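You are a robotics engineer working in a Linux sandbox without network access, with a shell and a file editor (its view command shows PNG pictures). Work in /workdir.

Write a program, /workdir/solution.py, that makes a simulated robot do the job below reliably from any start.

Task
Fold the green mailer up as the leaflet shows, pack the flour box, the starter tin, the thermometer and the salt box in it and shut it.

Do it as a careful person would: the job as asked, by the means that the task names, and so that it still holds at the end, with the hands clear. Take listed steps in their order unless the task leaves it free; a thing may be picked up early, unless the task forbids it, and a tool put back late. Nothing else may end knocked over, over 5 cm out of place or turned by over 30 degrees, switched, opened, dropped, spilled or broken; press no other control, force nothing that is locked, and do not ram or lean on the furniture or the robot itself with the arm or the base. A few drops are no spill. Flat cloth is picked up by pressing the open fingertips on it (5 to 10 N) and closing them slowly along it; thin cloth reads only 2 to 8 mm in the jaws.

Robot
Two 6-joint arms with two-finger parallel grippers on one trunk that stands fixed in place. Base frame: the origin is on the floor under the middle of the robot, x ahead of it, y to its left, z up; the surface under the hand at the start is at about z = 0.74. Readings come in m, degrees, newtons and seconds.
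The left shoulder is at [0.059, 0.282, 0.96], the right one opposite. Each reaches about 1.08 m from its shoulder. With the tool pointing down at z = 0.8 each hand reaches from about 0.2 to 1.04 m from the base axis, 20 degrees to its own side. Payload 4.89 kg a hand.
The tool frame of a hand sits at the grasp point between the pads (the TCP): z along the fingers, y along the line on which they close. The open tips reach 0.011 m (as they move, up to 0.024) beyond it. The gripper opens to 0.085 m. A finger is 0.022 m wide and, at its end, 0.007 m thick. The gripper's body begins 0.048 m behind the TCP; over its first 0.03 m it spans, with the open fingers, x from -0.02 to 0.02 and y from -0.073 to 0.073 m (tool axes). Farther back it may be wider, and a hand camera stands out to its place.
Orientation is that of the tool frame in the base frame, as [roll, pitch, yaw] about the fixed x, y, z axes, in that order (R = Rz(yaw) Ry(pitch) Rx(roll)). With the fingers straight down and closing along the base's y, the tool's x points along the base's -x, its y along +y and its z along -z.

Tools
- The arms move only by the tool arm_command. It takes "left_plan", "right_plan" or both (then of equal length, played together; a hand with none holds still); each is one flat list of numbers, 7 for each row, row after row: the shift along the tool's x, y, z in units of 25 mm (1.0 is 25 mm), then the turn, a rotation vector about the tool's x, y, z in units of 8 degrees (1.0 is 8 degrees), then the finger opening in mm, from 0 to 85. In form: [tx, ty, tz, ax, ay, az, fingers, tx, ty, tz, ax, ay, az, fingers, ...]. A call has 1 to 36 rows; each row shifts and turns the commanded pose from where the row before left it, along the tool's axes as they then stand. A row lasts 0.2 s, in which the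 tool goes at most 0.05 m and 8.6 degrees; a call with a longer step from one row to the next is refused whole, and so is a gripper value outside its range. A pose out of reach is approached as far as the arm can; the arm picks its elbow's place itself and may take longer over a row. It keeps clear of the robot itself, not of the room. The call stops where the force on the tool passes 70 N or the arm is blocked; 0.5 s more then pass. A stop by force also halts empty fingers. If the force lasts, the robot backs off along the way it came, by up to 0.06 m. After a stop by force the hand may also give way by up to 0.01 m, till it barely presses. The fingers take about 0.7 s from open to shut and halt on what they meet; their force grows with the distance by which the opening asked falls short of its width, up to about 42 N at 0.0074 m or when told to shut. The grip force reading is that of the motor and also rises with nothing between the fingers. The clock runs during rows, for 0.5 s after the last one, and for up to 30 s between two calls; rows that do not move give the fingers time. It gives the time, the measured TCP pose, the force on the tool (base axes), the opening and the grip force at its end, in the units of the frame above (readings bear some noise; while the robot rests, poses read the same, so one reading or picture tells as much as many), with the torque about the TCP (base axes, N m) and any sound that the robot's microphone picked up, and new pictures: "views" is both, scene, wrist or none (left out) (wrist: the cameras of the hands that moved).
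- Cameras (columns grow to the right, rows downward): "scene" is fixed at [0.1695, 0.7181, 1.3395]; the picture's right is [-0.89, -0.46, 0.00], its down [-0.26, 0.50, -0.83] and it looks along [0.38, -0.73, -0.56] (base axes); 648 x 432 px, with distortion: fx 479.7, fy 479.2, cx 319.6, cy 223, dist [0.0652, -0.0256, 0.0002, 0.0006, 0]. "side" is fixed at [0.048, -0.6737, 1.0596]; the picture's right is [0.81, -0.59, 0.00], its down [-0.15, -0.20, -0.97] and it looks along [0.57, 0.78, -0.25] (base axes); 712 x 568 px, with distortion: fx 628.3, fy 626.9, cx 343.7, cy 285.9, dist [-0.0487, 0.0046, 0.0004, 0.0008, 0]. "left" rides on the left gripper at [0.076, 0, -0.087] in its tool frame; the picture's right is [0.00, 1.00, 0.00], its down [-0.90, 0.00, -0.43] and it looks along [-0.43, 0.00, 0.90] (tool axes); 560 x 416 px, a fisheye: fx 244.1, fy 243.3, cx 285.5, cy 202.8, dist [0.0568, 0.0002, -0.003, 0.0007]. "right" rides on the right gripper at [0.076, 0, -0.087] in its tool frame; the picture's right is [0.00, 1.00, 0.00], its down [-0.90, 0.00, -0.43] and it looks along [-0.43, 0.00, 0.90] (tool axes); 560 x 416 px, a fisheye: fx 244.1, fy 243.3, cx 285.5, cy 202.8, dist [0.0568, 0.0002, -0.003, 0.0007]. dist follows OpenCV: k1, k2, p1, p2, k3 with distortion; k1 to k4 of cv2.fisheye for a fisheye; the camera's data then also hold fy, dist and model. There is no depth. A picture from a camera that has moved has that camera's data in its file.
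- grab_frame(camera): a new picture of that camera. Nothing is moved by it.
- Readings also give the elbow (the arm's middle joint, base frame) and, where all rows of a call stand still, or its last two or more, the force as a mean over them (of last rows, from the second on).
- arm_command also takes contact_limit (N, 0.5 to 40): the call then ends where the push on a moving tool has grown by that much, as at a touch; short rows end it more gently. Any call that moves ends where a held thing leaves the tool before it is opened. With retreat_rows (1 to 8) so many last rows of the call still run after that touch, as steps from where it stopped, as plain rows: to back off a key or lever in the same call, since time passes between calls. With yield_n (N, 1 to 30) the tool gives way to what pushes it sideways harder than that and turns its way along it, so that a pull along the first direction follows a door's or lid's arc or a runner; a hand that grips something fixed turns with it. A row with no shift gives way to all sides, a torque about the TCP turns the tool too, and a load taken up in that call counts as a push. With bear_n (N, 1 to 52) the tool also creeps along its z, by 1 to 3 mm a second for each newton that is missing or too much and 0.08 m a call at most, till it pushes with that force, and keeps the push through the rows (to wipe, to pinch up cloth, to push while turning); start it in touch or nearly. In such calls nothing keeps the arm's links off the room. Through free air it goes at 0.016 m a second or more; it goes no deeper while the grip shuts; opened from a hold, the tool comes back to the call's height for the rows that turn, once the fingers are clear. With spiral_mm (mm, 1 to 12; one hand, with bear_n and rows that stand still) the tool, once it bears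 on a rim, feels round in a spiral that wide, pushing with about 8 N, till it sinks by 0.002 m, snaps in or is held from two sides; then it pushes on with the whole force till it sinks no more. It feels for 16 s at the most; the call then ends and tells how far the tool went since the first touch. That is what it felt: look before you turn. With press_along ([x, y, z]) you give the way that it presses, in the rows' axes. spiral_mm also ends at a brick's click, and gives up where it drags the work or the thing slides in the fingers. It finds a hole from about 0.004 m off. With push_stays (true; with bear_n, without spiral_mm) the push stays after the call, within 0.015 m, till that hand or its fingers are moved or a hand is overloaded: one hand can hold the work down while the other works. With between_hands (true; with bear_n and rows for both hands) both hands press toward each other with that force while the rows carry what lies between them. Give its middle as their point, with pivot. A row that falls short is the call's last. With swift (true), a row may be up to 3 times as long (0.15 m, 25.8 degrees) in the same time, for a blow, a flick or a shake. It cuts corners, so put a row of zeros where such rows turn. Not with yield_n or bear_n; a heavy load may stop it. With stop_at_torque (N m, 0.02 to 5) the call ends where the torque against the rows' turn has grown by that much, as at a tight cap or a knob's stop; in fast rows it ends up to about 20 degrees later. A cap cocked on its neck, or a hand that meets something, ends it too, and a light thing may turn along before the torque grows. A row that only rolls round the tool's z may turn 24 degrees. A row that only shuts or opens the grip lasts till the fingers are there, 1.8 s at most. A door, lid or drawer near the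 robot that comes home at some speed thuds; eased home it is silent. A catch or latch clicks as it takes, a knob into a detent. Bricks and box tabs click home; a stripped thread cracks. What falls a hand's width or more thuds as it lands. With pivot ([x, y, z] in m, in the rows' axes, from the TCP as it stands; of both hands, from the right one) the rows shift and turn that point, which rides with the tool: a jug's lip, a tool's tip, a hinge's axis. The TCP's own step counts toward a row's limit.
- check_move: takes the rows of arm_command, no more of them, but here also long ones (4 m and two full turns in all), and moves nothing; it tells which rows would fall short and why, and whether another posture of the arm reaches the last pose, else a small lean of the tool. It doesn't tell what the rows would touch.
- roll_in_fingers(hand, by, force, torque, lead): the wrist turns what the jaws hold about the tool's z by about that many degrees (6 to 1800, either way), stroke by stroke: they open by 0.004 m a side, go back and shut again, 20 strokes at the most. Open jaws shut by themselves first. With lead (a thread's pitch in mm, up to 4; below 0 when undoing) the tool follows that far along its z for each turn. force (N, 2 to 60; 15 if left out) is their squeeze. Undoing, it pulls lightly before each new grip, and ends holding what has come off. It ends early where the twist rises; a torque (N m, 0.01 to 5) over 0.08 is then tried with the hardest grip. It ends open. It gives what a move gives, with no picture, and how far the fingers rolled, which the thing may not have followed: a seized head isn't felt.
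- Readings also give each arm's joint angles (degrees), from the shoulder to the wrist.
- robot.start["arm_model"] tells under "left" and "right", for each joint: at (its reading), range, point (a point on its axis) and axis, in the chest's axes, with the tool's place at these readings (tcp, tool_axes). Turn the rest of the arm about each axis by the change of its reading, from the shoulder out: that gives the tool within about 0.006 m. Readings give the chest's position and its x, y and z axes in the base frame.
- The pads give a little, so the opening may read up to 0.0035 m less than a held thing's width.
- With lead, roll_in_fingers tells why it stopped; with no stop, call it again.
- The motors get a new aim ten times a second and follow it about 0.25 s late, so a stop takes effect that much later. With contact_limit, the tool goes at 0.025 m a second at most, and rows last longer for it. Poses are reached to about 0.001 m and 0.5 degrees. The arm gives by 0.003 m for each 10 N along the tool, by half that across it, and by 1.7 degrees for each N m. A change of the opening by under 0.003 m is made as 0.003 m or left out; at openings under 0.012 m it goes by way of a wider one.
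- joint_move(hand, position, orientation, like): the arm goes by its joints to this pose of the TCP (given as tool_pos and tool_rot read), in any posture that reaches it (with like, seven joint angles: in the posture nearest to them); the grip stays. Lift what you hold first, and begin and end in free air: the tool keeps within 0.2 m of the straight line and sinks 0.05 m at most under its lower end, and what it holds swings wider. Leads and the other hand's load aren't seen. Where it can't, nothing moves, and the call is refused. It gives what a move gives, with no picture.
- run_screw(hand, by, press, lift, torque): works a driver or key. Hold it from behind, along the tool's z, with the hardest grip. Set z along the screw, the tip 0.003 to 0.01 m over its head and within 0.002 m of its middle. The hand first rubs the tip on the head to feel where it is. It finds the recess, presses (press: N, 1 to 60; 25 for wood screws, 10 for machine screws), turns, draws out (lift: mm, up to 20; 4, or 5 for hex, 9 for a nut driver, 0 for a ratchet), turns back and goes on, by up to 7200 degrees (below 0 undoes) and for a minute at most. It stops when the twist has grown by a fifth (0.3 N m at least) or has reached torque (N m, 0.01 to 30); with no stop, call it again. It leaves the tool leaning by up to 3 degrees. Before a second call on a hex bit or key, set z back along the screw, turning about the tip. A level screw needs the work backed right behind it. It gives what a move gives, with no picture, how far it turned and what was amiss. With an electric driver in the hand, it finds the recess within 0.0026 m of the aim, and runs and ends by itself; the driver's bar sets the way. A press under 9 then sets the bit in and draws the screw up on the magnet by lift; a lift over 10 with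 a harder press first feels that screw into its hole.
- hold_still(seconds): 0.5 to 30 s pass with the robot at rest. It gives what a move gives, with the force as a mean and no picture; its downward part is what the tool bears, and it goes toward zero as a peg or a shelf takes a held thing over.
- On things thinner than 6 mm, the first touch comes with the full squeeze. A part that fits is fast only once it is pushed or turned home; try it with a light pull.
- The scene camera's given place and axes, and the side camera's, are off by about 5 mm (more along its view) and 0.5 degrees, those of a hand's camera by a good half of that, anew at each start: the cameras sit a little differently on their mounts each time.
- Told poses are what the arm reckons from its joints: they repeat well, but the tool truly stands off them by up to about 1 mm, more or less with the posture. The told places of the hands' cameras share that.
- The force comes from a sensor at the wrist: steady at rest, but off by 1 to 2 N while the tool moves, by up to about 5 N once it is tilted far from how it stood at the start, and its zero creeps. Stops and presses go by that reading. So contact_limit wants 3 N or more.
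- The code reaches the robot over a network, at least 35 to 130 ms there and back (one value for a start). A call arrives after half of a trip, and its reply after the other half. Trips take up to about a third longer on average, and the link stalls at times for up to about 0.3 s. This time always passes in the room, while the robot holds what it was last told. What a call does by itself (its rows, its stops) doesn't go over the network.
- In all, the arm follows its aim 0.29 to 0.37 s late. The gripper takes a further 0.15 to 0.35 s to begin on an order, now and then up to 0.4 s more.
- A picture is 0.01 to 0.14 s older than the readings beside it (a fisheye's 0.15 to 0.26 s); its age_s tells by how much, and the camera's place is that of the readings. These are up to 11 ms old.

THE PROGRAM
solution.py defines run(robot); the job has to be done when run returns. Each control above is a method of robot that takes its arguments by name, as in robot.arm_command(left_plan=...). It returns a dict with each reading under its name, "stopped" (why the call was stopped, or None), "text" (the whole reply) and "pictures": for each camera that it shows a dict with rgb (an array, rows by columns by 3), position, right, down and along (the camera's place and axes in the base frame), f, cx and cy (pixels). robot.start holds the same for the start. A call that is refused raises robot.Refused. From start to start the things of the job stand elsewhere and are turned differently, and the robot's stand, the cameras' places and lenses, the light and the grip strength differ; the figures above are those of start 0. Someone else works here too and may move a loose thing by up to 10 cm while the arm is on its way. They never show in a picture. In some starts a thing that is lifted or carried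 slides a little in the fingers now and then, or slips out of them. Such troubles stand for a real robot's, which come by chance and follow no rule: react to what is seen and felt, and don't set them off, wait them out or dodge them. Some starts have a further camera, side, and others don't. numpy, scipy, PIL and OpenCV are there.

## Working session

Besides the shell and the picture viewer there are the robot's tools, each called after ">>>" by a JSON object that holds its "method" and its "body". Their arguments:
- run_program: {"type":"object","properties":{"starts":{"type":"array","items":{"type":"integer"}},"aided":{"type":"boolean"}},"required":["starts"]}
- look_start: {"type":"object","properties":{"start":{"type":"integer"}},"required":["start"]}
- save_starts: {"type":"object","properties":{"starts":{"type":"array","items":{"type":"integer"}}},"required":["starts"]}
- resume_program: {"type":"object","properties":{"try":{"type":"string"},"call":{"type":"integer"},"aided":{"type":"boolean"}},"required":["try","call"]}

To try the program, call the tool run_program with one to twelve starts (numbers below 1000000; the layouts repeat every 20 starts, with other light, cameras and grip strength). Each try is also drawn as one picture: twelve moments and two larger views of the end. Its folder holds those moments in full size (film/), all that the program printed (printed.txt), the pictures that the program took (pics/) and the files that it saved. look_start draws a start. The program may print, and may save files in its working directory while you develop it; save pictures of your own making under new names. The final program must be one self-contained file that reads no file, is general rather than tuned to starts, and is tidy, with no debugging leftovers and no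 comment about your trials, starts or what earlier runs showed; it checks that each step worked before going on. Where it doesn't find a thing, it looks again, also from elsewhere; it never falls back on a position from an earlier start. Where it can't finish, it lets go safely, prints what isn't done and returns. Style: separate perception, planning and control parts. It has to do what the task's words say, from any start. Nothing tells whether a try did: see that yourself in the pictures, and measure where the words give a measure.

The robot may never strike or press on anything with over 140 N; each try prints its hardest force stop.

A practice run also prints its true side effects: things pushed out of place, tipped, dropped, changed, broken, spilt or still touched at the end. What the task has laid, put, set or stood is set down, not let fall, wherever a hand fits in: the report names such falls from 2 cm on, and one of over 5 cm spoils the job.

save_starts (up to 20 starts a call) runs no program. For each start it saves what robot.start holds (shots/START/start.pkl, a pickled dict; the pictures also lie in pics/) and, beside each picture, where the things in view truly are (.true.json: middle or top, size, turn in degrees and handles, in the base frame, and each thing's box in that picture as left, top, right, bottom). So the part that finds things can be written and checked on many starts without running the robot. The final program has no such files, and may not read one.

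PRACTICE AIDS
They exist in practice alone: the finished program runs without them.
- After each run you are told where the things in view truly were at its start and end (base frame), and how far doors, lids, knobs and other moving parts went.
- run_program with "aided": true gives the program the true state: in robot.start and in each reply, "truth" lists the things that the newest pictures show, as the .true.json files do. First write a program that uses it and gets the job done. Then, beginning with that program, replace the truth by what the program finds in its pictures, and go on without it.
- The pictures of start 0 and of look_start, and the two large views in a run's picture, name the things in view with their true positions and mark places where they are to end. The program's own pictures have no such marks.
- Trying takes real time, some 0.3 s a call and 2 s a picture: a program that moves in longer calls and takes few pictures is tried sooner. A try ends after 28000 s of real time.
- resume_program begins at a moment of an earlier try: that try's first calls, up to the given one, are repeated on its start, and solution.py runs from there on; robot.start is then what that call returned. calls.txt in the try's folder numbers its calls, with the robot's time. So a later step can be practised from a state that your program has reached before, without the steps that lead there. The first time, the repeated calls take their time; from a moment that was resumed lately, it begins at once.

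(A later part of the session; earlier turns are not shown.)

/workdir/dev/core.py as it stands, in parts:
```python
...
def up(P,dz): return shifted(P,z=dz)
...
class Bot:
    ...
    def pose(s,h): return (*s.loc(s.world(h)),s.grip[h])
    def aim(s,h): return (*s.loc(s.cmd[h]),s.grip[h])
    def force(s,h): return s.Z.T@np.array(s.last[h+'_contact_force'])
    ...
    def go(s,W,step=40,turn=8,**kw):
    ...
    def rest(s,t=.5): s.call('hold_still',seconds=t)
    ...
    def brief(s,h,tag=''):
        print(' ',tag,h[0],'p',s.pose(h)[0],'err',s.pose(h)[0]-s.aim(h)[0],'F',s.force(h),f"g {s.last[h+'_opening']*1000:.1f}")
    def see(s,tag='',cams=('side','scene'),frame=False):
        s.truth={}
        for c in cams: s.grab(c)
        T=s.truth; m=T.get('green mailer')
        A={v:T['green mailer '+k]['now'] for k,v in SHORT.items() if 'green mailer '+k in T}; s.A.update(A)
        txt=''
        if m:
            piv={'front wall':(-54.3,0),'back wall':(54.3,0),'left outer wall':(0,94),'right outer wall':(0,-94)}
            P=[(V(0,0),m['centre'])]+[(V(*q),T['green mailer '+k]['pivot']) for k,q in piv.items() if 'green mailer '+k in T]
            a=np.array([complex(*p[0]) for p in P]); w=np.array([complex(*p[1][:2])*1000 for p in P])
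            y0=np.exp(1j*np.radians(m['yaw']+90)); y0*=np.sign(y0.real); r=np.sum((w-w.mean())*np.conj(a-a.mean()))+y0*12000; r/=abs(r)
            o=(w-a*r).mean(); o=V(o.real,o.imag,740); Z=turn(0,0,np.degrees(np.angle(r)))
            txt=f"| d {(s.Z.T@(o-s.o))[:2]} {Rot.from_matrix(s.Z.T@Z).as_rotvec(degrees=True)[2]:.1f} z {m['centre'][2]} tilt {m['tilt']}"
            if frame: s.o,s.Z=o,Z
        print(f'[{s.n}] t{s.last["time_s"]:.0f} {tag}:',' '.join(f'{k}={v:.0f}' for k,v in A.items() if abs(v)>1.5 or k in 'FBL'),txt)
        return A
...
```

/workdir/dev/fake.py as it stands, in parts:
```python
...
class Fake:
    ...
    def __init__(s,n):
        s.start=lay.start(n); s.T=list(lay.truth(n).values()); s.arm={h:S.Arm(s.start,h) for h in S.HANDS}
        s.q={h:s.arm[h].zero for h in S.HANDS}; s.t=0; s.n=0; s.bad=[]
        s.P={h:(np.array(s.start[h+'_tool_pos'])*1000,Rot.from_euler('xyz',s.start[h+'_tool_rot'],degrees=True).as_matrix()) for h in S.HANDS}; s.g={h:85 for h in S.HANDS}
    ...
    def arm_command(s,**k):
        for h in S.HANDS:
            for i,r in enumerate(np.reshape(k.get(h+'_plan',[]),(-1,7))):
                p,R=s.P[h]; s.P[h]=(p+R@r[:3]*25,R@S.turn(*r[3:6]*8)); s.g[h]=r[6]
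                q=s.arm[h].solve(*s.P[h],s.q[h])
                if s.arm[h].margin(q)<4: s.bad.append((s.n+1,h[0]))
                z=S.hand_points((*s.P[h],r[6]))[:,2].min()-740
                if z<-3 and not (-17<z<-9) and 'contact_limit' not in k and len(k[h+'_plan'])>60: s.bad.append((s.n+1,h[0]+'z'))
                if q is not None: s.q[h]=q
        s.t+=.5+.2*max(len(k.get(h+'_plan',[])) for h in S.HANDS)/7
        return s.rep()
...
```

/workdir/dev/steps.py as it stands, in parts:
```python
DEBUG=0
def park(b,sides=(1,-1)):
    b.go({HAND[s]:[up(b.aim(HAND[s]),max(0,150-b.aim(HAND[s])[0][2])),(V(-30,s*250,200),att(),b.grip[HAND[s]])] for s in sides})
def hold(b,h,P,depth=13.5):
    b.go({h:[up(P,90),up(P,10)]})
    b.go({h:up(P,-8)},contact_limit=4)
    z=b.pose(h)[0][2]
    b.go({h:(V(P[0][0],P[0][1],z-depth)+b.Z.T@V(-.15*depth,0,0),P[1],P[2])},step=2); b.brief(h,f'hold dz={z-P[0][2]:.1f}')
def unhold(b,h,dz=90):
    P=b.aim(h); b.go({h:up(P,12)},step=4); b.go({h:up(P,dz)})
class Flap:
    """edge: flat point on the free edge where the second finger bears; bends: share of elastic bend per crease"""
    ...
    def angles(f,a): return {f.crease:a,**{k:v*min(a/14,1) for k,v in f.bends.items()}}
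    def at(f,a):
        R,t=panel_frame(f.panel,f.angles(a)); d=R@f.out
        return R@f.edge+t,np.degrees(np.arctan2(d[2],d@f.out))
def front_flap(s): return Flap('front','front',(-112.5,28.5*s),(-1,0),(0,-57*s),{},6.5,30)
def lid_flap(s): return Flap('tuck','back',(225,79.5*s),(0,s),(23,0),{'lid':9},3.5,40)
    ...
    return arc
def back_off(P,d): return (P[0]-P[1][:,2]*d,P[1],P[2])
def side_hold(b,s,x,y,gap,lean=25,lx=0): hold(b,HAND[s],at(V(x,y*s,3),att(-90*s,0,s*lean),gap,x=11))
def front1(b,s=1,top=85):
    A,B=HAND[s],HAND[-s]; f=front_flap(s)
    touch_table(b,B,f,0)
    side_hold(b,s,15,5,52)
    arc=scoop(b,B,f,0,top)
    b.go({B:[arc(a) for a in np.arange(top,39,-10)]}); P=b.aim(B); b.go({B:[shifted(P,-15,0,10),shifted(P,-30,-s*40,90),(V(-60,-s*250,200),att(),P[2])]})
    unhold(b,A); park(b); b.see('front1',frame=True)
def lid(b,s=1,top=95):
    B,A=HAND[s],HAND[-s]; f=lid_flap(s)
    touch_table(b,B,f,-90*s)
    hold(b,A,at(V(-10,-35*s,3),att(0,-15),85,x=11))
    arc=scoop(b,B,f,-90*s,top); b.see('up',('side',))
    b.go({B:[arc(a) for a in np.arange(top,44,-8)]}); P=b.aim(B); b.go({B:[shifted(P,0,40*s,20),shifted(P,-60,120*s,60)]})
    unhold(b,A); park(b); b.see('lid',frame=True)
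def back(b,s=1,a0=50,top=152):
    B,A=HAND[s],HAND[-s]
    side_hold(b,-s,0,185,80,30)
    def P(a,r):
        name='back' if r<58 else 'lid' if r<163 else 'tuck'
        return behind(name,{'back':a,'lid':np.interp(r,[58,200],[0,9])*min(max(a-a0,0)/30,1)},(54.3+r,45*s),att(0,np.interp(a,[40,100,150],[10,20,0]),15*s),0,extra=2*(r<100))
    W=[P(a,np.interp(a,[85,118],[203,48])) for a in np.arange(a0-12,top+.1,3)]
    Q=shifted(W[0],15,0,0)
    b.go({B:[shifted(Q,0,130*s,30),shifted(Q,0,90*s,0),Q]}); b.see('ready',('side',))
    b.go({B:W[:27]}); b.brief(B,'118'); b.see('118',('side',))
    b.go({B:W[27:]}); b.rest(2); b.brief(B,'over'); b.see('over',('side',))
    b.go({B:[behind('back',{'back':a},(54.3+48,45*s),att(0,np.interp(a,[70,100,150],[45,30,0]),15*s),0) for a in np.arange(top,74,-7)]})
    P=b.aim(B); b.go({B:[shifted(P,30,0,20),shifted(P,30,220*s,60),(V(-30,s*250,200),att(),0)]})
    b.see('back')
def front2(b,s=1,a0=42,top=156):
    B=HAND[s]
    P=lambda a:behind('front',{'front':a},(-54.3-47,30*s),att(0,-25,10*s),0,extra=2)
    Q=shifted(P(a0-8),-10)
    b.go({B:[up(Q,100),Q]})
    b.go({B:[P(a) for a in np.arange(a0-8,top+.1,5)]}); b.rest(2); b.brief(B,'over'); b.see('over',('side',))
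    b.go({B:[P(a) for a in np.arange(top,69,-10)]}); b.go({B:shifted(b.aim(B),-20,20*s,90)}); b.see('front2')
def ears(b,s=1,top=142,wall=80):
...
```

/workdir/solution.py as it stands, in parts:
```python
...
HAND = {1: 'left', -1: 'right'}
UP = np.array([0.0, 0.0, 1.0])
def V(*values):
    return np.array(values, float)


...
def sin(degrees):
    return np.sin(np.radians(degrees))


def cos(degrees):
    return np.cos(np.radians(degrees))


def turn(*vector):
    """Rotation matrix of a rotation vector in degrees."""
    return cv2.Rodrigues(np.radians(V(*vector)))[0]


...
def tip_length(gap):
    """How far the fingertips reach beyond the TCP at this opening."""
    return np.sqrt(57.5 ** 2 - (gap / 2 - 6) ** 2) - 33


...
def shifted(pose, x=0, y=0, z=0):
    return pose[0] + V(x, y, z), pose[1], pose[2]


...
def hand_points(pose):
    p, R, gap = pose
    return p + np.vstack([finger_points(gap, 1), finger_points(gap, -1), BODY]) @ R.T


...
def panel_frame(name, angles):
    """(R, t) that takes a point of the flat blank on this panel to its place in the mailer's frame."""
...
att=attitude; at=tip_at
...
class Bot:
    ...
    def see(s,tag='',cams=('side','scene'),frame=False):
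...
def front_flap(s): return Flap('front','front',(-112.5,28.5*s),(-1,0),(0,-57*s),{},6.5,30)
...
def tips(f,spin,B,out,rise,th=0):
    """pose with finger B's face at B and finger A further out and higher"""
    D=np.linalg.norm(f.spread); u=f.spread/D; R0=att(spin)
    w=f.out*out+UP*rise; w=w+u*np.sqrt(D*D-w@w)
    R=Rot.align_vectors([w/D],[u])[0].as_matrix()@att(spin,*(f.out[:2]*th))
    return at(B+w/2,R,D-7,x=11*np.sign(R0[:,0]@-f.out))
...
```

```bash
cd /workdir
python3 - <<'E'
s=open('dev/steps.py').read()
s=s.replace("{},6.5,30)","{},11,30)").replace("def front1(b,s=1,top=85)","def front1(b,s=1,top=75)")
s=s.replace("    side_hold(b,s,15,5,52)\n","    hold(b,A,at(V(12,0,3),att(0,22),85,x=-11))\n")
s=s.replace("def back(b,s=1,a0=50","def back(b,s=1,a0=50").replace("def front2(b,s=1,a0=42","def front2(b,s=1,a0=36")
open('dev/steps.py','w').write(s)
E
cat > dev/m.py <<'E'
def main(b):
    b.see('start',frame=True)
    front1(b); lid(b)
    if b.A['F']<20 or b.A['B']<30: return
    back(b); front2(b); ears(b); unhold(b,'right'); park(b); b.see('end',frame=True)
E
./mk; python3 dev/fake.py 8 | tail -1; sed -i 's/    if b.A\[/    if 0 and b.A[/' solution.py;  python3 dev/fake.py 8 | tail -12; ./mk
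```

```text
Traceback (most recent call last):
  File "/workdir/dev/fake.py", line 32, in <module>
    with contextlib.redirect_stdout(o): S.run(f)
                                        ~~~~~^^^
  File "/workdir/solution.py", line 275, in run
    try: main(b)
         ~~~~^^^
  File "/workdir/solution.py", line 404, in main
    if b.A['F']<20 or b.A['B']<30: return
       ~~~^^^^^
KeyError: 'F'
Traceback (most recent call last):
  File "/workdir/dev/fake.py", line 32, in <module>
    with contextlib.redirect_stdout(o): S.run(f)
                                        ~~~~~^^^
  File "/workdir/solution.py", line 275, in run
    try: main(b)
         ~~~~^^^
  File "/workdir/solution.py", line 404, in main
    if 0 and b.A['F']<20 or b.A['B']<30: return
                            ~~~^^^^^
KeyError: 'B'
```

```bash
cd /workdir; sed -i "s/b.A\['F'\]/b.A.get('F',50)/; s/b.A\['B'\]/b.A.get('B',50)/" dev/m.py; sed -i "s/s.T=list(lay.truth(n).values())/s.T=[t for t in lay.truth(n).values() if 'now' not in t]/" dev/fake.py; ./mk; python3 dev/fake.py 8 | tail -16
```

```text
[2] t0 start:  | d [596.  70.] -4.0 z 0.741 tilt 0
[28] t37 front1:  | d [0. 0.] 0.0 z 0.741 tilt 0
[48] t66 up:  | d [0. 0.] 0.0 z 0.741 tilt 0
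[55] t75 lid:  | d [0. 0.] 0.0 z 0.741 tilt 0
[60] t84 ready:  | d [0. 0.] 0.0 z 0.741 tilt 0
[62] t90 118:  | d [0. 0.] 0.0 z 0.741 tilt 0
[65] t94 over:  | d [0. 0.] 0.0 z 0.741 tilt 0
[69] t100 back:  | d [0. 0.] 0.0 z 0.741 tilt 0
[73] t111 over:  | d [0. 0.] 0.0 z 0.741 tilt 0
[77] t114 front2:  | d [0. 0.] 0.0 z 0.741 tilt 0
[81] t124 over:  | d [0. 0.] 0.0 z 0.741 tilt 0
[85] t127 left back ear:  | d [0. 0.] 0.0 z 0.741 tilt 0
[89] t136 over:  | d [0. 0.] 0.0 z 0.741 tilt 0
[93] t139 left front ear:  | d [0. 0.] 0.0 z 0.741 tilt 0
[98] t144 end:  | d [0. 0.] 0.0 z 0.741 tilt 0
8 t=144 [(19, 'rz'), (20, 'rz'), (45, 'lz'), (46, 'lz')]
```

```bash
cd /workdir; sed -i "s/s.bad.append((s.n+1,h\[0\]+'z'))/s.bad.append((s.n+1,h[0]+'z',int(z)))/" dev/fake.py; python3 dev/fake.py 8 | tail -1; python3 - <<'E'
from solution import *
f=front_flap(1)
P=tips(f,0,f.edge+UP*1.5,5,7.5); p=hand_points(P); i=p[:,2].argmin(); print(p[i], (p[i]-P[0])@P[1])
P=tips(f,0,f.edge+UP*10,0,0,30); p=hand_points(P); i=p[:,2].argmin(); print(p[i], (p[i]-P[0])@P[1])
E
```

```text
8 t=144 [(19, 'rz', -5), (19, 'rz', -4), (20, 'rz', -4), (20, 'rz', -3), (45, 'lz', -6), (45, 'lz', -5), (46, 'lz', -5), (46, 'lz', -4), (46, 'lz', -3)]
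[-134.1   33.9    0.9] [11.  32.  21.3]
[-131.6   25.    -1. ] [11.  25.  21.3]
```

>>> {"method": "run_program", "body": {"starts": [8], "aided": true}}

```text
start 8: the program ran to its end; ended at 80 s after 47 calls; force stops 0; side effects: none; picture: runs/022_start8/film.png
truly, at the start (base frame, m): green mailer middle [0.596, 0.07, 0.741], turned -94.0 degrees; flour box middle [0.644, 0.379, 0.748], turned 33.0 degrees; green mailer inside top [0.6, 0.069, 0.743], turned -94.0 degrees; starter tin middle [0.761, 0.351, 0.749], turned -107.0 degrees; thermometer middle [0.61, -0.239, 0.748], turned -54.0 degrees; salt box middle [0.779, -0.243, 0.748], turned -149.0 degrees; green mailer left inner wall middle [0.609, 0.256, 0.741], turned to 0.0 degrees (shut 90.0, open 0.0); post cap middle [0.517, 0.504, 0.746], turned -90.0 degrees; warmer lid middle [0.787, 0.53, 0.755], turned -90.0 degrees; green mailer left wall top middle [0.607, 0.224, 0.741], turned to 0.0 degrees (shut 90.0, open 0.0); top frame middle [0.642, 0.585, 0.744], turned -90.0 degrees; post cap middle [0.517, 0.556, 0.746], turned -90.0 degrees; green mailer left outer wall middle [0.605, 0.192, 0.741], turned to -0.0 degrees (shut 90.0, open 0.0); green mailer right inner wall middle [0.583, -0.116, 0.741], turned to 0.0 degrees (shut 90.0, open 0.0); green mailer left back ear middle [0.685, 0.177, 0.741], turned to 0.0 degrees (shut 90.0, open 0.0); green mailer right wall top middle [0.585, -0.085, 0.741], turned to 0.0 degrees (shut 90.0, open 0.0)
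truly, at the end (base frame, m): green mailer middle [0.596, 0.069, 0.741], turned -94.0 degrees; flour box middle [0.644, 0.379, 0.748], turned 33.0 degrees; green mailer inside top [0.6, 0.069, 0.743], turned -94.0 degrees; starter tin middle [0.761, 0.351, 0.749], turned -107.0 degrees; thermometer middle [0.61, -0.239, 0.748], turned -54.0 degrees; salt box middle [0.779, -0.243, 0.748], turned -149.0 degrees; green mailer right inner wall middle [0.583, -0.117, 0.742], turned to -0.0 degrees (shut 90.0, open 0.0); green mailer left inner wall middle [0.609, 0.255, 0.742], turned to -0.0 degrees (shut 90.0, open 0.0); green mailer right wall top middle [0.585, -0.085, 0.742], turned to -0.0 degrees (shut 90.0, open 0.0); green mailer left wall top middle [0.606, 0.224, 0.742], turned to -0.0 degrees (shut 90.0, open 0.0); green mailer right front ear middle [0.511, -0.039, 0.757], turned to 0.0 degrees (shut 90.0, open 0.0); green mailer left front ear middle [0.527, 0.188, 0.757], turned to 0.0 degrees (shut 90.0, open 0.0); green mailer right outer wall middle [0.587, -0.053, 0.742], turned to 0.1 degrees (shut 90.0, open 0.0); green mailer left outer wall middle [0.604, 0.191, 0.742], turned to 0.0 degrees (shut 90.0, open 0.0); green mailer right back ear middle [0.669, -0.05, 0.742], turned to 0.0 degrees (shut 90.0, open 0.0); green mailer left back ear middle [0.685, 0.177, 0.742], turned to 0.0 degrees (shut 90.0, open 0.0)
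truly, parts that move: green mailer left inner wall turns from 90 (shut) to 0 (open) degrees: 0 at the start, 0 to 0 on the way, -0 at the end; green mailer left wall top turns from 90 (shut) to 0 (open) degrees: 0 at the start, 0 to 0 on the way, -0 at the end; green mailer left outer wall turns from 90 (shut) to 0 (open) degrees: -0 at the start, -0 to -0 on the way, 0 at the end; green mailer right inner wall turns from 90 (shut) to 0 (open) degrees: 0 at the start, 0 to 0 on the way, -0 at the end; green mailer left back ear turns from 90 (shut) to 0 (open) degrees: 0 at the start, 0 to 0 on the way, 0 at the end; green mailer right wall top turns from 90 (shut) to 0 (open) degrees: 0 at the start, 0 to 0 on the way, -0 at the end; green mailer front wall turns from 90 (shut) to 0 (open) degrees: 0 at the start, 0 to 71.6 on the way, 34.1 at the end; green mailer right front ear turns from 90 (shut) to 0 (open) degrees: -0 at the start, -0 to -0 on the way, 0 at the end
[2] t0 start:  | d [596.2  69.6] -4.1 z 0.741 tilt 0
  dz 0.15
  hold dz=-0.5 l p [ 6.  -0.4 16.4] err [ 1.9 -0.2 12.7] F [-5.8  1.6 33.8] g 85.6
  edge e=-6.9 N=11.2 r p [-122.7   -1.5   22.6] err [-3.6 -0.1  0.8] F [-11.2  -0.8   3.9] g 50.4
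  handover r p [-121.9    3.8   25.6] err [-3.4 -0.3 -0.8] F [-9.2  0.5 -0.8] g 50.0
  40mm r p [-112.    -0.1   43.5] err [-1.9 -0.1 -0.5] F [-5.3  1.1  0.3] g 50.4
  top r p [-86.8  -0.1  58.9] err [-1.  -0.1  0.1] F [-4.7 -1.   1.3] g 50.4
[24] t37 front1:  | d [0.2 0.4] 0.1 z 0.742 tilt 0
  dz 0.29
  hold dz=-0.4 r p [ -2.5 -34.9  15.8] err [ 1.8  0.3 12.8] F [ 0.2 -1.7 27.7] g 85.6
  edge e=-3.8 N=3.4 l p [240.2  90.4  25.8] err [0.3 1.6 0.8] F [1.1 2.9 1.2] g 16.4
  handover l p [225.2  89.6  28.6] err [-0.   1.6  0.4] F [ 0.1  2.6 -0.1] g 16.4
  40mm l p [232.4  94.5  46.1] err [0.5 0.4 0.9] F [0.5 1.8 1.9] g 16.4
  top l p [ 34.6  92.3 171.5] err [-0.4  0.2 -0.3] F [1.  1.7 2.8] g 16.4
[40] t68 up: F=34 B=0 | d [ 0.1 -0.2] 0.0 z 0.741 tilt 0
[47] t80 lid:  | d [-0.6 -1. ] 0.0 z 0.741 tilt 0
```

```bash
cd /workdir; head -n 14 runs/022*/printed.txt
```

```text
[2] t0 start:  | d [596.2  69.6] -4.1 z 0.741 tilt 0
  dz 0.15
  hold dz=-0.5 l p [ 6.  -0.4 16.4] err [ 1.9 -0.2 12.7] F [-5.8  1.6 33.8] g 85.6
  edge e=-6.9 N=11.2 r p [-122.7   -1.5   22.6] err [-3.6 -0.1  0.8] F [-11.2  -0.8   3.9] g 50.4
  handover r p [-121.9    3.8   25.6] err [-3.4 -0.3 -0.8] F [-9.2  0.5 -0.8] g 50.0
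  40mm r p [-112.    -0.1   43.5] err [-1.9 -0.1 -0.5] F [-5.3  1.1  0.3] g 50.4
  top r p [-86.8  -0.1  58.9] err [-1.  -0.1  0.1] F [-4.7 -1.   1.3] g 50.4
[24] t37 front1:  | d [0.2 0.4] 0.1 z 0.742 tilt 0
  dz 0.29
  hold dz=-0.4 r p [ -2.5 -34.9  15.8] err [ 1.8  0.3 12.8] F [ 0.2 -1.7 27.7] g 85.6
  edge e=-3.8 N=3.4 l p [240.2  90.4  25.8] err [0.3 1.6 0.8] F [1.1 2.9 1.2] g 16.4
  handover l p [225.2  89.6  28.6] err [-0.   1.6  0.4] F [ 0.1  2.6 -0.1] g 16.4
  40mm l p [232.4  94.5  46.1] err [0.5 0.4 0.9] F [0.5 1.8 1.9] g 16.4
  top l p [ 34.6  92.3 171.5] err [-0.4  0.2 -0.3] F [1.  1.7 2.8] g 16.4
```

```bash
cd /workdir; python3 - <<'E'
s=open('dev/steps.py').read()
a=s.index("def front_flap"); b=s.index("def back_off")
s=s[:a]+'''def front_flap(s): return Flap('front','front',(-112.5,32*s),(-1,0),(0,-64*s),{},11,30)
def lid_flap(s): return Flap('tuck','back',(220,79.5*s),(0,s),(30,0),{'lid':9},4.5,40)
def side_flap(s): n=HAND[s]; return Flap(n+' inner',n+' outer',(-32,217.5*s),(0,s),(64,0),{n+' top':7,n+' inner':7},5,30)
def tips(f,spin,point,finger,yaw,roll,lean=0,height=0):
    """pose with the outer corner of the first (+1) or second (-1) finger at point, height above its tip;
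    the first finger leads by yaw mm and is higher by roll mm"""
    D=np.linalg.norm(f.spread); u=f.spread/D; R0=att(spin)
    R=turn(*(np.cross(u,-f.out)*np.degrees(yaw/D)))@turn(*(np.cross(u,UP)*np.degrees(np.arcsin(roll/D))))@att(spin,*(f.out[:2]*lean))
    P=at(point,R,D-14,x=11*np.sign(R0[:,0]@-f.out),y=finger*D/2*np.sign(R0[:,1]@u))
    return P[0]+R[:,2]*height,R,P[2]
def touch_table(b,h,f,spin):
    P=tips(f,spin,f.edge+f.out*7,-1,0,0)
    b.go({h:[up(P,70),up(P,8)]}); b.go({h:up(P,-6)},contact_limit=4)
    b.dz[h]=b.pose(h)[0][2]-P[0][2]+.3*b.force(h)[2]; print('  dz',round(b.dz[h],2))
    b.go({h:up(P,8)})
def scoop(b,h,f,spin,top,rise=8.5):
    dz=b.dz[h]; yaw=np.linalg.norm(f.spread)*.03+2; A0=f.edge+f.spread
    K=lambda e:tips(f,spin,A0+f.out*e+UP*dz,1,yaw,-.8)
    b.go({h:[up(K(7),70),up(K(7),8)]}); b.go({h:K(7)},step=4); b.rest(); F0=b.force(h)
    e=-f.push/2.5
    for i in range(6):
        b.go({h:K(e)},step=3)
        N=(b.force(h)-F0)@f.out
        if N>f.push-.7: break
        e-=max((f.push+.2-N)/2,.7)
    b.brief(h,f'edge e={e:.1f} N={N:.1f}')
    cp=f.push/2.3; sh=e+cp
    A=np.arange(0,80,.25); Ez=[f.at(a)[0][2] for a in A]; ang=lambda z:np.interp(z,Ez,A)
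    def first(z):
        R,t=panel_frame(f.panel,f.angles(ang(z))); return R@A0+t+f.out*e+UP*dz
    lift=first(rise)[2]-dz-.8
    W=[tips(f,spin,first(z),1,yaw,first(z)[2]-dz-.8) for z in np.linspace(0,rise,5)[1:]]+[tips(f,spin,first(rise),1,0,lift)]
    m0=rise-.8
    def arc(a):
        E,t=f.at(a); z=E[2] if a<60 else 200
        th=np.interp(z,[rise,rise+20],[0,f.lean]); m=np.interp(z,[25,60],[m0,12]); n=max(t,90-th); k=np.interp(z,[rise+8,rise+24],[1,0])
        way=lambda t:f.out*cos(t)+UP*sin(t)
        return tips(f,spin,E+f.out*sh+UP*dz-m*(way(n)-way(90-th))-np.interp(t+th,[50,90],[cp,0])*way(t),-1,-yaw*k,lift*k,th,m)
    W+=[arc(ang(rise))]; W2=[arc(ang(z)) for z in np.linspace(rise,min(40,f.at(top)[0][2]),10)[1:]]
    if DEBUG:
        for w in (W[:4],W[4:5],W[5:],W2[:3],W2[3:6],W2[6:]):
            b.go({h:w}); b.rest(); print('   F',b.force(h)-F0,end=''); b.see('',('scene',))
    else: b.go({h:W+W2}); b.brief(h,'40mm')
    if top>ang(40)+1: b.go({h:[arc(a) for a in np.linspace(ang(40),top,int((top-ang(40))/4)+2)[1:]]}); b.brief(h,'top')
    return arc
'''+s[b:]
open('dev/steps.py','w').write(s)
s=open('dev/core.py').read()
s=s.replace("f'{k}={v:.0f}' for k,v in A.items()","f'{k}={v:.{int(abs(v)<10)}f}' for k,v in A.items()")
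open('dev/core.py','w').write(s)
E
cat > dev/m.py <<'E'
def main(b):
    global DEBUG
    b.see('start',frame=True); s=1; DEBUG=1
    B,A=HAND[s],HAND[-s]; f=lid_flap(s)
    touch_table(b,B,f,-90*s)
    hold(b,A,at(V(-10,-35*s,3),att(0,-15),85,x=11))
    for dx in (0,-2,2,0):
        f=lid_flap(s); f.edge[0]+=dx
        arc=scoop(b,B,f,-90*s,9); b.see('up',('scene',)); DEBUG=0
        P=b.aim(B); b.go({B:[shifted(P,0,25*s,0),shifted(P,0,25*s,40)]})
    unhold(b,A); park(b); b.see('lid',frame=True)
E
./mk; python3 - <<'E'
from solution import *
for f,sp in((lid_flap(1),-90),(front_flap(1),0)):
  for P in (tips(f,sp,f.edge+f.spread+UP*9,1,3,8),tips(f,sp,f.edge+UP*9,-1,-3,8,0,8)):
    D=np.linalg.norm(f.spread)
    print([ (P[0]+P[1]@V(x,y,tip_length(P[2]))) for x in (-11,) for y in (-D/2,D/2)])
E
```

```text
[array([221.2,  82.4,   1. ]), array([250. ,  79.5,   9. ])]
[array([222.1,  79.7,   1.3]), array([250.9,  82.6,   9.3])]
[array([-112.5,  -32. ,    9. ]), array([-115.5,   31.4,    1. ])]
[array([-115.5,  -32.4,    9.1]), array([-112.5,   31. ,    1.1])]
```

>>> {"method": "resume_program", "body": {"try": "022_start8", "call": 24, "aided": true}}

```text
start 8: the program ran to its end; ended at 117 s after 69 calls; force stops 0; side effects: none; picture: runs/023_start8/film.png
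truly, at the start (base frame, m): green mailer middle [0.596, 0.07, 0.741], turned -94.0 degrees; flour box middle [0.644, 0.379, 0.748], turned 33.0 degrees; green mailer inside top [0.6, 0.069, 0.743], turned -94.0 degrees; starter tin middle [0.761, 0.351, 0.749], turned -107.0 degrees; thermometer middle [0.61, -0.239, 0.748], turned -54.0 degrees; salt box middle [0.779, -0.243, 0.748], turned -149.0 degrees; green mailer left inner wall middle [0.609, 0.256, 0.741], turned to 0.0 degrees (shut 90.0, open 0.0); post cap middle [0.517, 0.504, 0.746], turned -90.0 degrees; warmer lid middle [0.787, 0.53, 0.755], turned -90.0 degrees; green mailer left wall top middle [0.607, 0.224, 0.741], turned to 0.0 degrees (shut 90.0, open 0.0); top frame middle [0.642, 0.585, 0.744], turned -90.0 degrees; post cap middle [0.517, 0.556, 0.746], turned -90.0 degrees; green mailer left outer wall middle [0.605, 0.192, 0.741], turned to -0.0 degrees (shut 90.0, open 0.0); green mailer right inner wall middle [0.583, -0.116, 0.741], turned to 0.0 degrees (shut 90.0, open 0.0); green mailer left back ear middle [0.685, 0.177, 0.741], turned to 0.0 degrees (shut 90.0, open 0.0); green mailer right wall top middle [0.585, -0.085, 0.741], turned to 0.0 degrees (shut 90.0, open 0.0)
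truly, at the end (base frame, m): green mailer middle [0.597, 0.068, 0.742], turned -95.0 degrees; flour box middle [0.644, 0.379, 0.748], turned 33.0 degrees; green mailer inside top [0.601, 0.068, 0.743], turned -95.0 degrees; starter tin middle [0.761, 0.351, 0.749], turned -107.0 degrees; thermometer middle [0.61, -0.239, 0.748], turned -54.0 degrees; salt box middle [0.779, -0.243, 0.748], turned -149.0 degrees; green mailer right inner wall middle [0.579, -0.117, 0.742], turned to -0.0 degrees (shut 90.0, open 0.0); green mailer left inner wall middle [0.615, 0.254, 0.742], turned to -0.0 degrees (shut 90.0, open 0.0); green mailer right wall top middle [0.582, -0.086, 0.742], turned to -0.0 degrees (shut 90.0, open 0.0); green mailer left wall top middle [0.612, 0.223, 0.742], turned to -0.0 degrees (shut 90.0, open 0.0); green mailer left front ear middle [0.532, 0.189, 0.757], turned to 0.0 degrees (shut 90.0, open 0.0); green mailer right front ear middle [0.51, -0.037, 0.757], turned to 0.0 degrees (shut 90.0, open 0.0); green mailer right outer wall middle [0.586, -0.054, 0.742], turned to 0.1 degrees (shut 90.0, open 0.0); green mailer left outer wall middle [0.609, 0.19, 0.742], turned to 0.0 degrees (shut 90.0, open 0.0); green mailer right back ear middle [0.668, -0.052, 0.742], turned to 0.0 degrees (shut 90.0, open 0.0); green mailer left back ear middle [0.689, 0.174, 0.742], turned to 0.0 degrees (shut 90.0, open 0.0)
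truly, parts that move: green mailer left inner wall turns from 90 (shut) to 0 (open) degrees: 0 at the start, 0 to 0 on the way, -0 at the end; green mailer left wall top turns from 90 (shut) to 0 (open) degrees: 0 at the start, 0 to 0 on the way, -0 at the end; green mailer left outer wall turns from 90 (shut) to 0 (open) degrees: -0 at the start, -0 to -0 on the way, 0 at the end; green mailer right inner wall turns from 90 (shut) to 0 (open) degrees: 0 at the start, 0 to 0 on the way, -0 at the end; green mailer left back ear turns from 90 (shut) to 0 (open) degrees: 0 at the start, 0 to 0 on the way, 0 at the end; green mailer right wall top turns from 90 (shut) to 0 (open) degrees: 0 at the start, 0 to 0 on the way, -0 at the end; green mailer front wall turns from 90 (shut) to 0 (open) degrees: 0 at the start, 0 to 71.6 on the way, 34 at the end; green mailer right front ear turns from 90 (shut) to 0 (open) degrees: -0 at the start, -0 to -0 on the way, 0 at the end
[2] t37 start:  | d [596.3  70. ] -4.0 z 0.742 tilt 0
  dz 0.45
  hold dz=-0.6 r p [ -2.8 -34.8  15.6] err [ 1.5  0.4 12.8] F [ 0.4 -1.  27.3] g 85.6
  edge e=-4.6 N=4.0 l p [237.6  88.4  25.7] err [0.8 1.1 0.4] F [0.3 3.3 0.1] g 16.4
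   F [-0.4  0.8 -1. ][17] t58 : F=34 B=-0.0 L=0.5 | d [ 0.6 -0.5] -0.0 z 0.741 tilt 0
   F [-0.2  5.  -0.8][20] t60 : F=34 B=0.0 L=0.0 | d [ 0.6 -0.5] -0.0 z 0.741 tilt 0
   F [-0.3  0.5 -0.6][23] t62 : F=34 B=0.0 L=-0.0 | d [ 0.6 -0.5] -0.0 z 0.741 tilt 0
   F [-0.1  1.5 -0.2][26] t65 : F=34 B=0.0 L=-0.0 | d [ 0.6 -0.5] -0.0 z 0.741 tilt 0
   F [0.4 2.1 1.6][29] t67 : F=34 B=0.0 L=-0.0 | d [ 0.6 -0.5] -0.0 z 0.741 tilt 0
   F [0.5 2.8 1.5][32] t70 : F=34 B=0.0 L=-0.0 | d [ 0.6 -0.5] -0.0 z 0.741 tilt 0
[33] t70 up: F=34 B=0.0 L=-0.0 | d [ 0.6 -0.5] -0.0 z 0.741 tilt 0
  edge e=-5.3 N=4.4 l p [234.5  87.9  26.3] err [-0.3  1.3  1. ] F [0.7 4.3 0.9] g 16.4
  40mm l p [229.4  92.   41.9] err [ 0.2 -0.5  0.6] F [0.5 1.2 2.4] g 16.4
[42] t82 up: F=34 B=0.1 L=0.1 | d [ 0.7 -0.8] -0.1 z 0.741 tilt 0
  edge e=-6.6 N=4.1 l p [239.   86.9  25.9] err [0.2 1.6 0.6] F [0.3 3.8 0.4] g 16.4
  40mm l p [232.7  92.2  42.7] err [-0.3  1.   0.5] F [2.  5.7 1.1] g 16.4
[51] t95 up: F=34 B=8.2 L=5.4 | d [ 1.7 -1.2] -1.3 z 0.741 tilt 0
  edge e=-11.9 N=4.7 l p [236.9  81.5  25.8] err [0.1 1.6 0.5] F [0.6 4.6 0.1] g 16.4
  40mm l p [230.5  85.6  42.2] err [-0.6 -0.3  0.5] F [0.8 1.9 1.8] g 16.4
[63] t110 up: F=34 B=0.0 L=-0.0 | d [ 1.9 -1.2] -1.8 z 0.741 tilt 0
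[69] t117 lid:  | d [ 0.8 -1.6] -1.3 z 0.742 tilt 0
```

```bash
cd /workdir; python3 - <<'E'
s=open('dev/steps.py').read()
s=s.replace("b.dz[h]=b.pose(h)[0][2]-P[0][2]+.3*b.force(h)[2]; print('  dz',round(b.dz[h],2))","b.dz[h]=b.pose(h)[0][2]-P[0][2]; print('  dz',round(b.dz[h],2),b.force(h))")
s=s.replace("K=lambda e:tips(f,spin,A0+f.out*e+UP*dz,1,yaw,-.8)","K=lambda e:tips(f,spin,A0+f.out*e+UP*(dz-.7),1,yaw,-1.2)")
s=s.replace("b.go({h:K(7)},step=4); b.rest(); F0=b.force(h)","b.go({h:K(7)},step=4); b.rest(); F0=b.force(h); b.brief(h,'down')")
s=s.replace("W=[tips(f,spin,first(z),1,yaw,first(z)[2]-dz-.8) for z in np.linspace(0,rise,5)[1:]]","W=[tips(f,spin,first(z),1,yaw,first(z)[2]-dz-.8) for z in np.linspace(0,rise,5)[1:]]")
s=s.replace("for w in (W[:4],W[4:5],W[5:],W2[:3],W2[3:6],W2[6:]):","for w in (W[:1],W[1:2],W[2:4],W[4:5],W[5:],W2[:3],W2[3:6]):")
s=s.replace("print('   F',b.force(h)-F0,end='')","print('   F',b.force(h)-F0,'err',b.pose(h)[0]-b.aim(h)[0],end='')")
open('dev/steps.py','w').write(s)
E
./mk
```

```text
(no output)
```

>>> {"method": "resume_program", "body": {"try": "022_start8", "call": 24, "aided": true}}

```text
start 8: the program ran to its end; ended at 123 s after 76 calls; force stops 0; side effects: none; picture: runs/024_start8/film.png
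truly, at the start (base frame, m): green mailer middle [0.596, 0.07, 0.741], turned -94.0 degrees; flour box middle [0.644, 0.379, 0.748], turned 33.0 degrees; green mailer inside top [0.6, 0.069, 0.743], turned -94.0 degrees; starter tin middle [0.761, 0.351, 0.749], turned -107.0 degrees; thermometer middle [0.61, -0.239, 0.748], turned -54.0 degrees; salt box middle [0.779, -0.243, 0.748], turned -149.0 degrees; green mailer left inner wall middle [0.609, 0.256, 0.741], turned to 0.0 degrees (shut 90.0, open 0.0); post cap middle [0.517, 0.504, 0.746], turned -90.0 degrees; warmer lid middle [0.787, 0.53, 0.755], turned -90.0 degrees; green mailer left wall top middle [0.607, 0.224, 0.741], turned to 0.0 degrees (shut 90.0, open 0.0); top frame middle [0.642, 0.585, 0.744], turned -90.0 degrees; post cap middle [0.517, 0.556, 0.746], turned -90.0 degrees; green mailer left outer wall middle [0.605, 0.192, 0.741], turned to -0.0 degrees (shut 90.0, open 0.0); green mailer right inner wall middle [0.583, -0.116, 0.741], turned to 0.0 degrees (shut 90.0, open 0.0); green mailer left back ear middle [0.685, 0.177, 0.741], turned to 0.0 degrees (shut 90.0, open 0.0); green mailer right wall top middle [0.585, -0.085, 0.741], turned to 0.0 degrees (shut 90.0, open 0.0)
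truly, at the end (base frame, m): green mailer middle [0.599, 0.068, 0.741], turned -96.0 degrees; flour box middle [0.644, 0.379, 0.748], turned 33.0 degrees; green mailer inside top [0.603, 0.067, 0.743], turned -96.0 degrees; starter tin middle [0.761, 0.351, 0.749], turned -107.0 degrees; thermometer middle [0.61, -0.239, 0.748], turned -54.0 degrees; salt box middle [0.779, -0.243, 0.748], turned -149.0 degrees; green mailer right inner wall middle [0.578, -0.118, 0.742], turned to -0.0 degrees (shut 90.0, open 0.0); green mailer left inner wall middle [0.619, 0.253, 0.742], turned to -0.0 degrees (shut 90.0, open 0.0); green mailer right wall top middle [0.582, -0.086, 0.742], turned to -0.0 degrees (shut 90.0, open 0.0); green mailer left wall top middle [0.615, 0.222, 0.742], turned to -0.0 degrees (shut 90.0, open 0.0); green mailer left front ear middle [0.534, 0.189, 0.757], turned to 0.0 degrees (shut 90.0, open 0.0); green mailer right front ear middle [0.51, -0.037, 0.757], turned to 0.0 degrees (shut 90.0, open 0.0); green mailer right outer wall middle [0.585, -0.054, 0.742], turned to 0.1 degrees (shut 90.0, open 0.0); green mailer left outer wall middle [0.612, 0.19, 0.742], turned to 0.0 degrees (shut 90.0, open 0.0); green mailer right back ear middle [0.667, -0.054, 0.742], turned to 0.0 degrees (shut 90.0, open 0.0); green mailer left back ear middle [0.692, 0.172, 0.742], turned to 0.0 degrees (shut 90.0, open 0.0)
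truly, parts that move: green mailer left inner wall turns from 90 (shut) to 0 (open) degrees: 0 at the start, 0 to 0 on the way, -0 at the end; green mailer left wall top turns from 90 (shut) to 0 (open) degrees: 0 at the start, 0 to 0 on the way, -0 at the end; green mailer left outer wall turns from 90 (shut) to 0 (open) degrees: -0 at the start, -0 to -0 on the way, 0 at the end; green mailer right inner wall turns from 90 (shut) to 0 (open) degrees: 0 at the start, 0 to 0 on the way, -0 at the end; green mailer left back ear turns from 90 (shut) to 0 (open) degrees: 0 at the start, 0 to 0 on the way, 0 at the end; green mailer right wall top turns from 90 (shut) to 0 (open) degrees: 0 at the start, 0 to 0 on the way, -0 at the end; green mailer right front ear turns from 90 (shut) to 0 (open) degrees: 0 at the start, 0 to 0 on the way, 0 at the end; green mailer left front ear turns from 90 (shut) to 0 (open) degrees: 0 at the start, 0 to 0 on the way, 0 at the end
[2] t37 start:  | d [596.3  70. ] -4.0 z 0.742 tilt 0
  dz 0.03 [-0.1 -0.1  1. ]
  hold dz=-0.5 r p [ -2.7 -34.4  15.9] err [ 1.6  0.8 13. ] F [ 0.3 -2.1 27.6] g 85.6
  down l p [236.3  98.5  25.1] err [-0.8 -0.3  0.7] F [ 0.2 -0.6  0.8] g 16.4
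  edge e=-3.7 N=4.0 l p [237.   89.2  25. ] err [-0.1  1.2  0.6] F [-0.6  3.5  2.7] g 16.0
   F [ 1.4  3.1 -0.8] err [-0.3  0.8  0.3][16] t57 : F=34 B=0.3 L=0.4 | d [ 0.  -0.1] 0.1 z 0.741 tilt 0
   F [-0.2  3.4 -1.2] err [-0.3  0.9  0.3][19] t59 : F=34 B=0.8 L=0.6 | d [ 0.  -0.1] 0.1 z 0.741 tilt 0
   F [ 0.1  3.6 -1.5] err [0.2 0.4 0.3][22] t61 : F=34 B=1.5 L=1.3 | d [ 0.3 -0.3] 0.0 z 0.741 tilt 0
   F [ 1.3  5.7 -1.3] err [0.3 1.1 0.3][25] t63 : F=34 B=1.6 L=1.3 | d [ 0.4 -0.8] -0.1 z 0.741 tilt 0
   F [ 1.7  5.  -1.6] err [-0.4  1.1  0.1][28] t65 : F=34 B=1.7 L=1.3 | d [ 0.7 -0.8] -0.1 z 0.741 tilt 0
   F [ 1.4  3.4 -0.5] err [-0.2  0.2  0.3][31] t68 : F=34 B=4.0 L=2.3 | d [ 0.9 -0.8] -0.6 z 0.741 tilt 0
   F [1.8 5.1 0.4] err [ 0.4 -0.3  0.9][34] t70 : F=34 B=6.2 L=4.0 | d [ 0.8 -1. ] -0.9 z 0.741 tilt 0
[35] t70 up: F=34 B=6.2 L=4.0 | d [ 0.8 -1. ] -0.9 z 0.741 tilt 0
  down l p [234.8  98.3  24.9] err [-0.3 -0.5  0.5] F [0.2 0.3 2.9] g 16.4
  edge e=-8.9 N=4.9 l p [235.7  84.6  25.1] err [0.6 1.8 0.7] F [0.2 5.2 2.4] g 16.4
  40mm l p [229.9  89.3  41. ] err [0.7 0.4 0.2] F [1.9 5.2 1.5] g 17.2
[46] t85 up: F=34 B=7.8 L=5.0 lw=-1.6 | d [ 2.5 -2. ] -2.0 z 0.741 tilt 0
  down l p [239.3  98.4  24.7] err [ 0.2 -0.4  0.3] F [-0.4 -0.5  2.7] g 16.4
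  edge e=-11.8 N=1.5 l p [239.7  81.4  24.8] err [ 0.6 -0.1  0.4] F [0.2 1.  2. ] g 16.4
  40mm l p [233.3  85.5  41.4] err [ 0.2 -0.4 -0.4] F [0.3 1.7 1.8] g 16.4
[58] t100 up: F=34 B=0.1 L=0.2 | d [ 2.3 -1.7] -2.0 z 0.741 tilt 0
  down l p [237.7  98.3  24.8] err [ 0.6 -0.5  0.4] F [-0.3 -0.4  3.3] g 16.4
  edge e=-11.0 N=4.2 l p [238.1  82.   24.8] err [1.  1.2 0.4] F [-0.9  3.7  2. ] g 16.4
  40mm l p [231.7  86.5  40.7] err [ 0.6 -0.3 -0.6] F [0.8 1.7 2.1] g 16.4
[70] t116 up: F=34 B=0.0 L=-0.1 | d [ 2.5 -1.7] -2.1 z 0.741 tilt 0
[76] t123 lid:  | d [ 2.5 -1.8] -2.3 z 0.741 tilt 0
```

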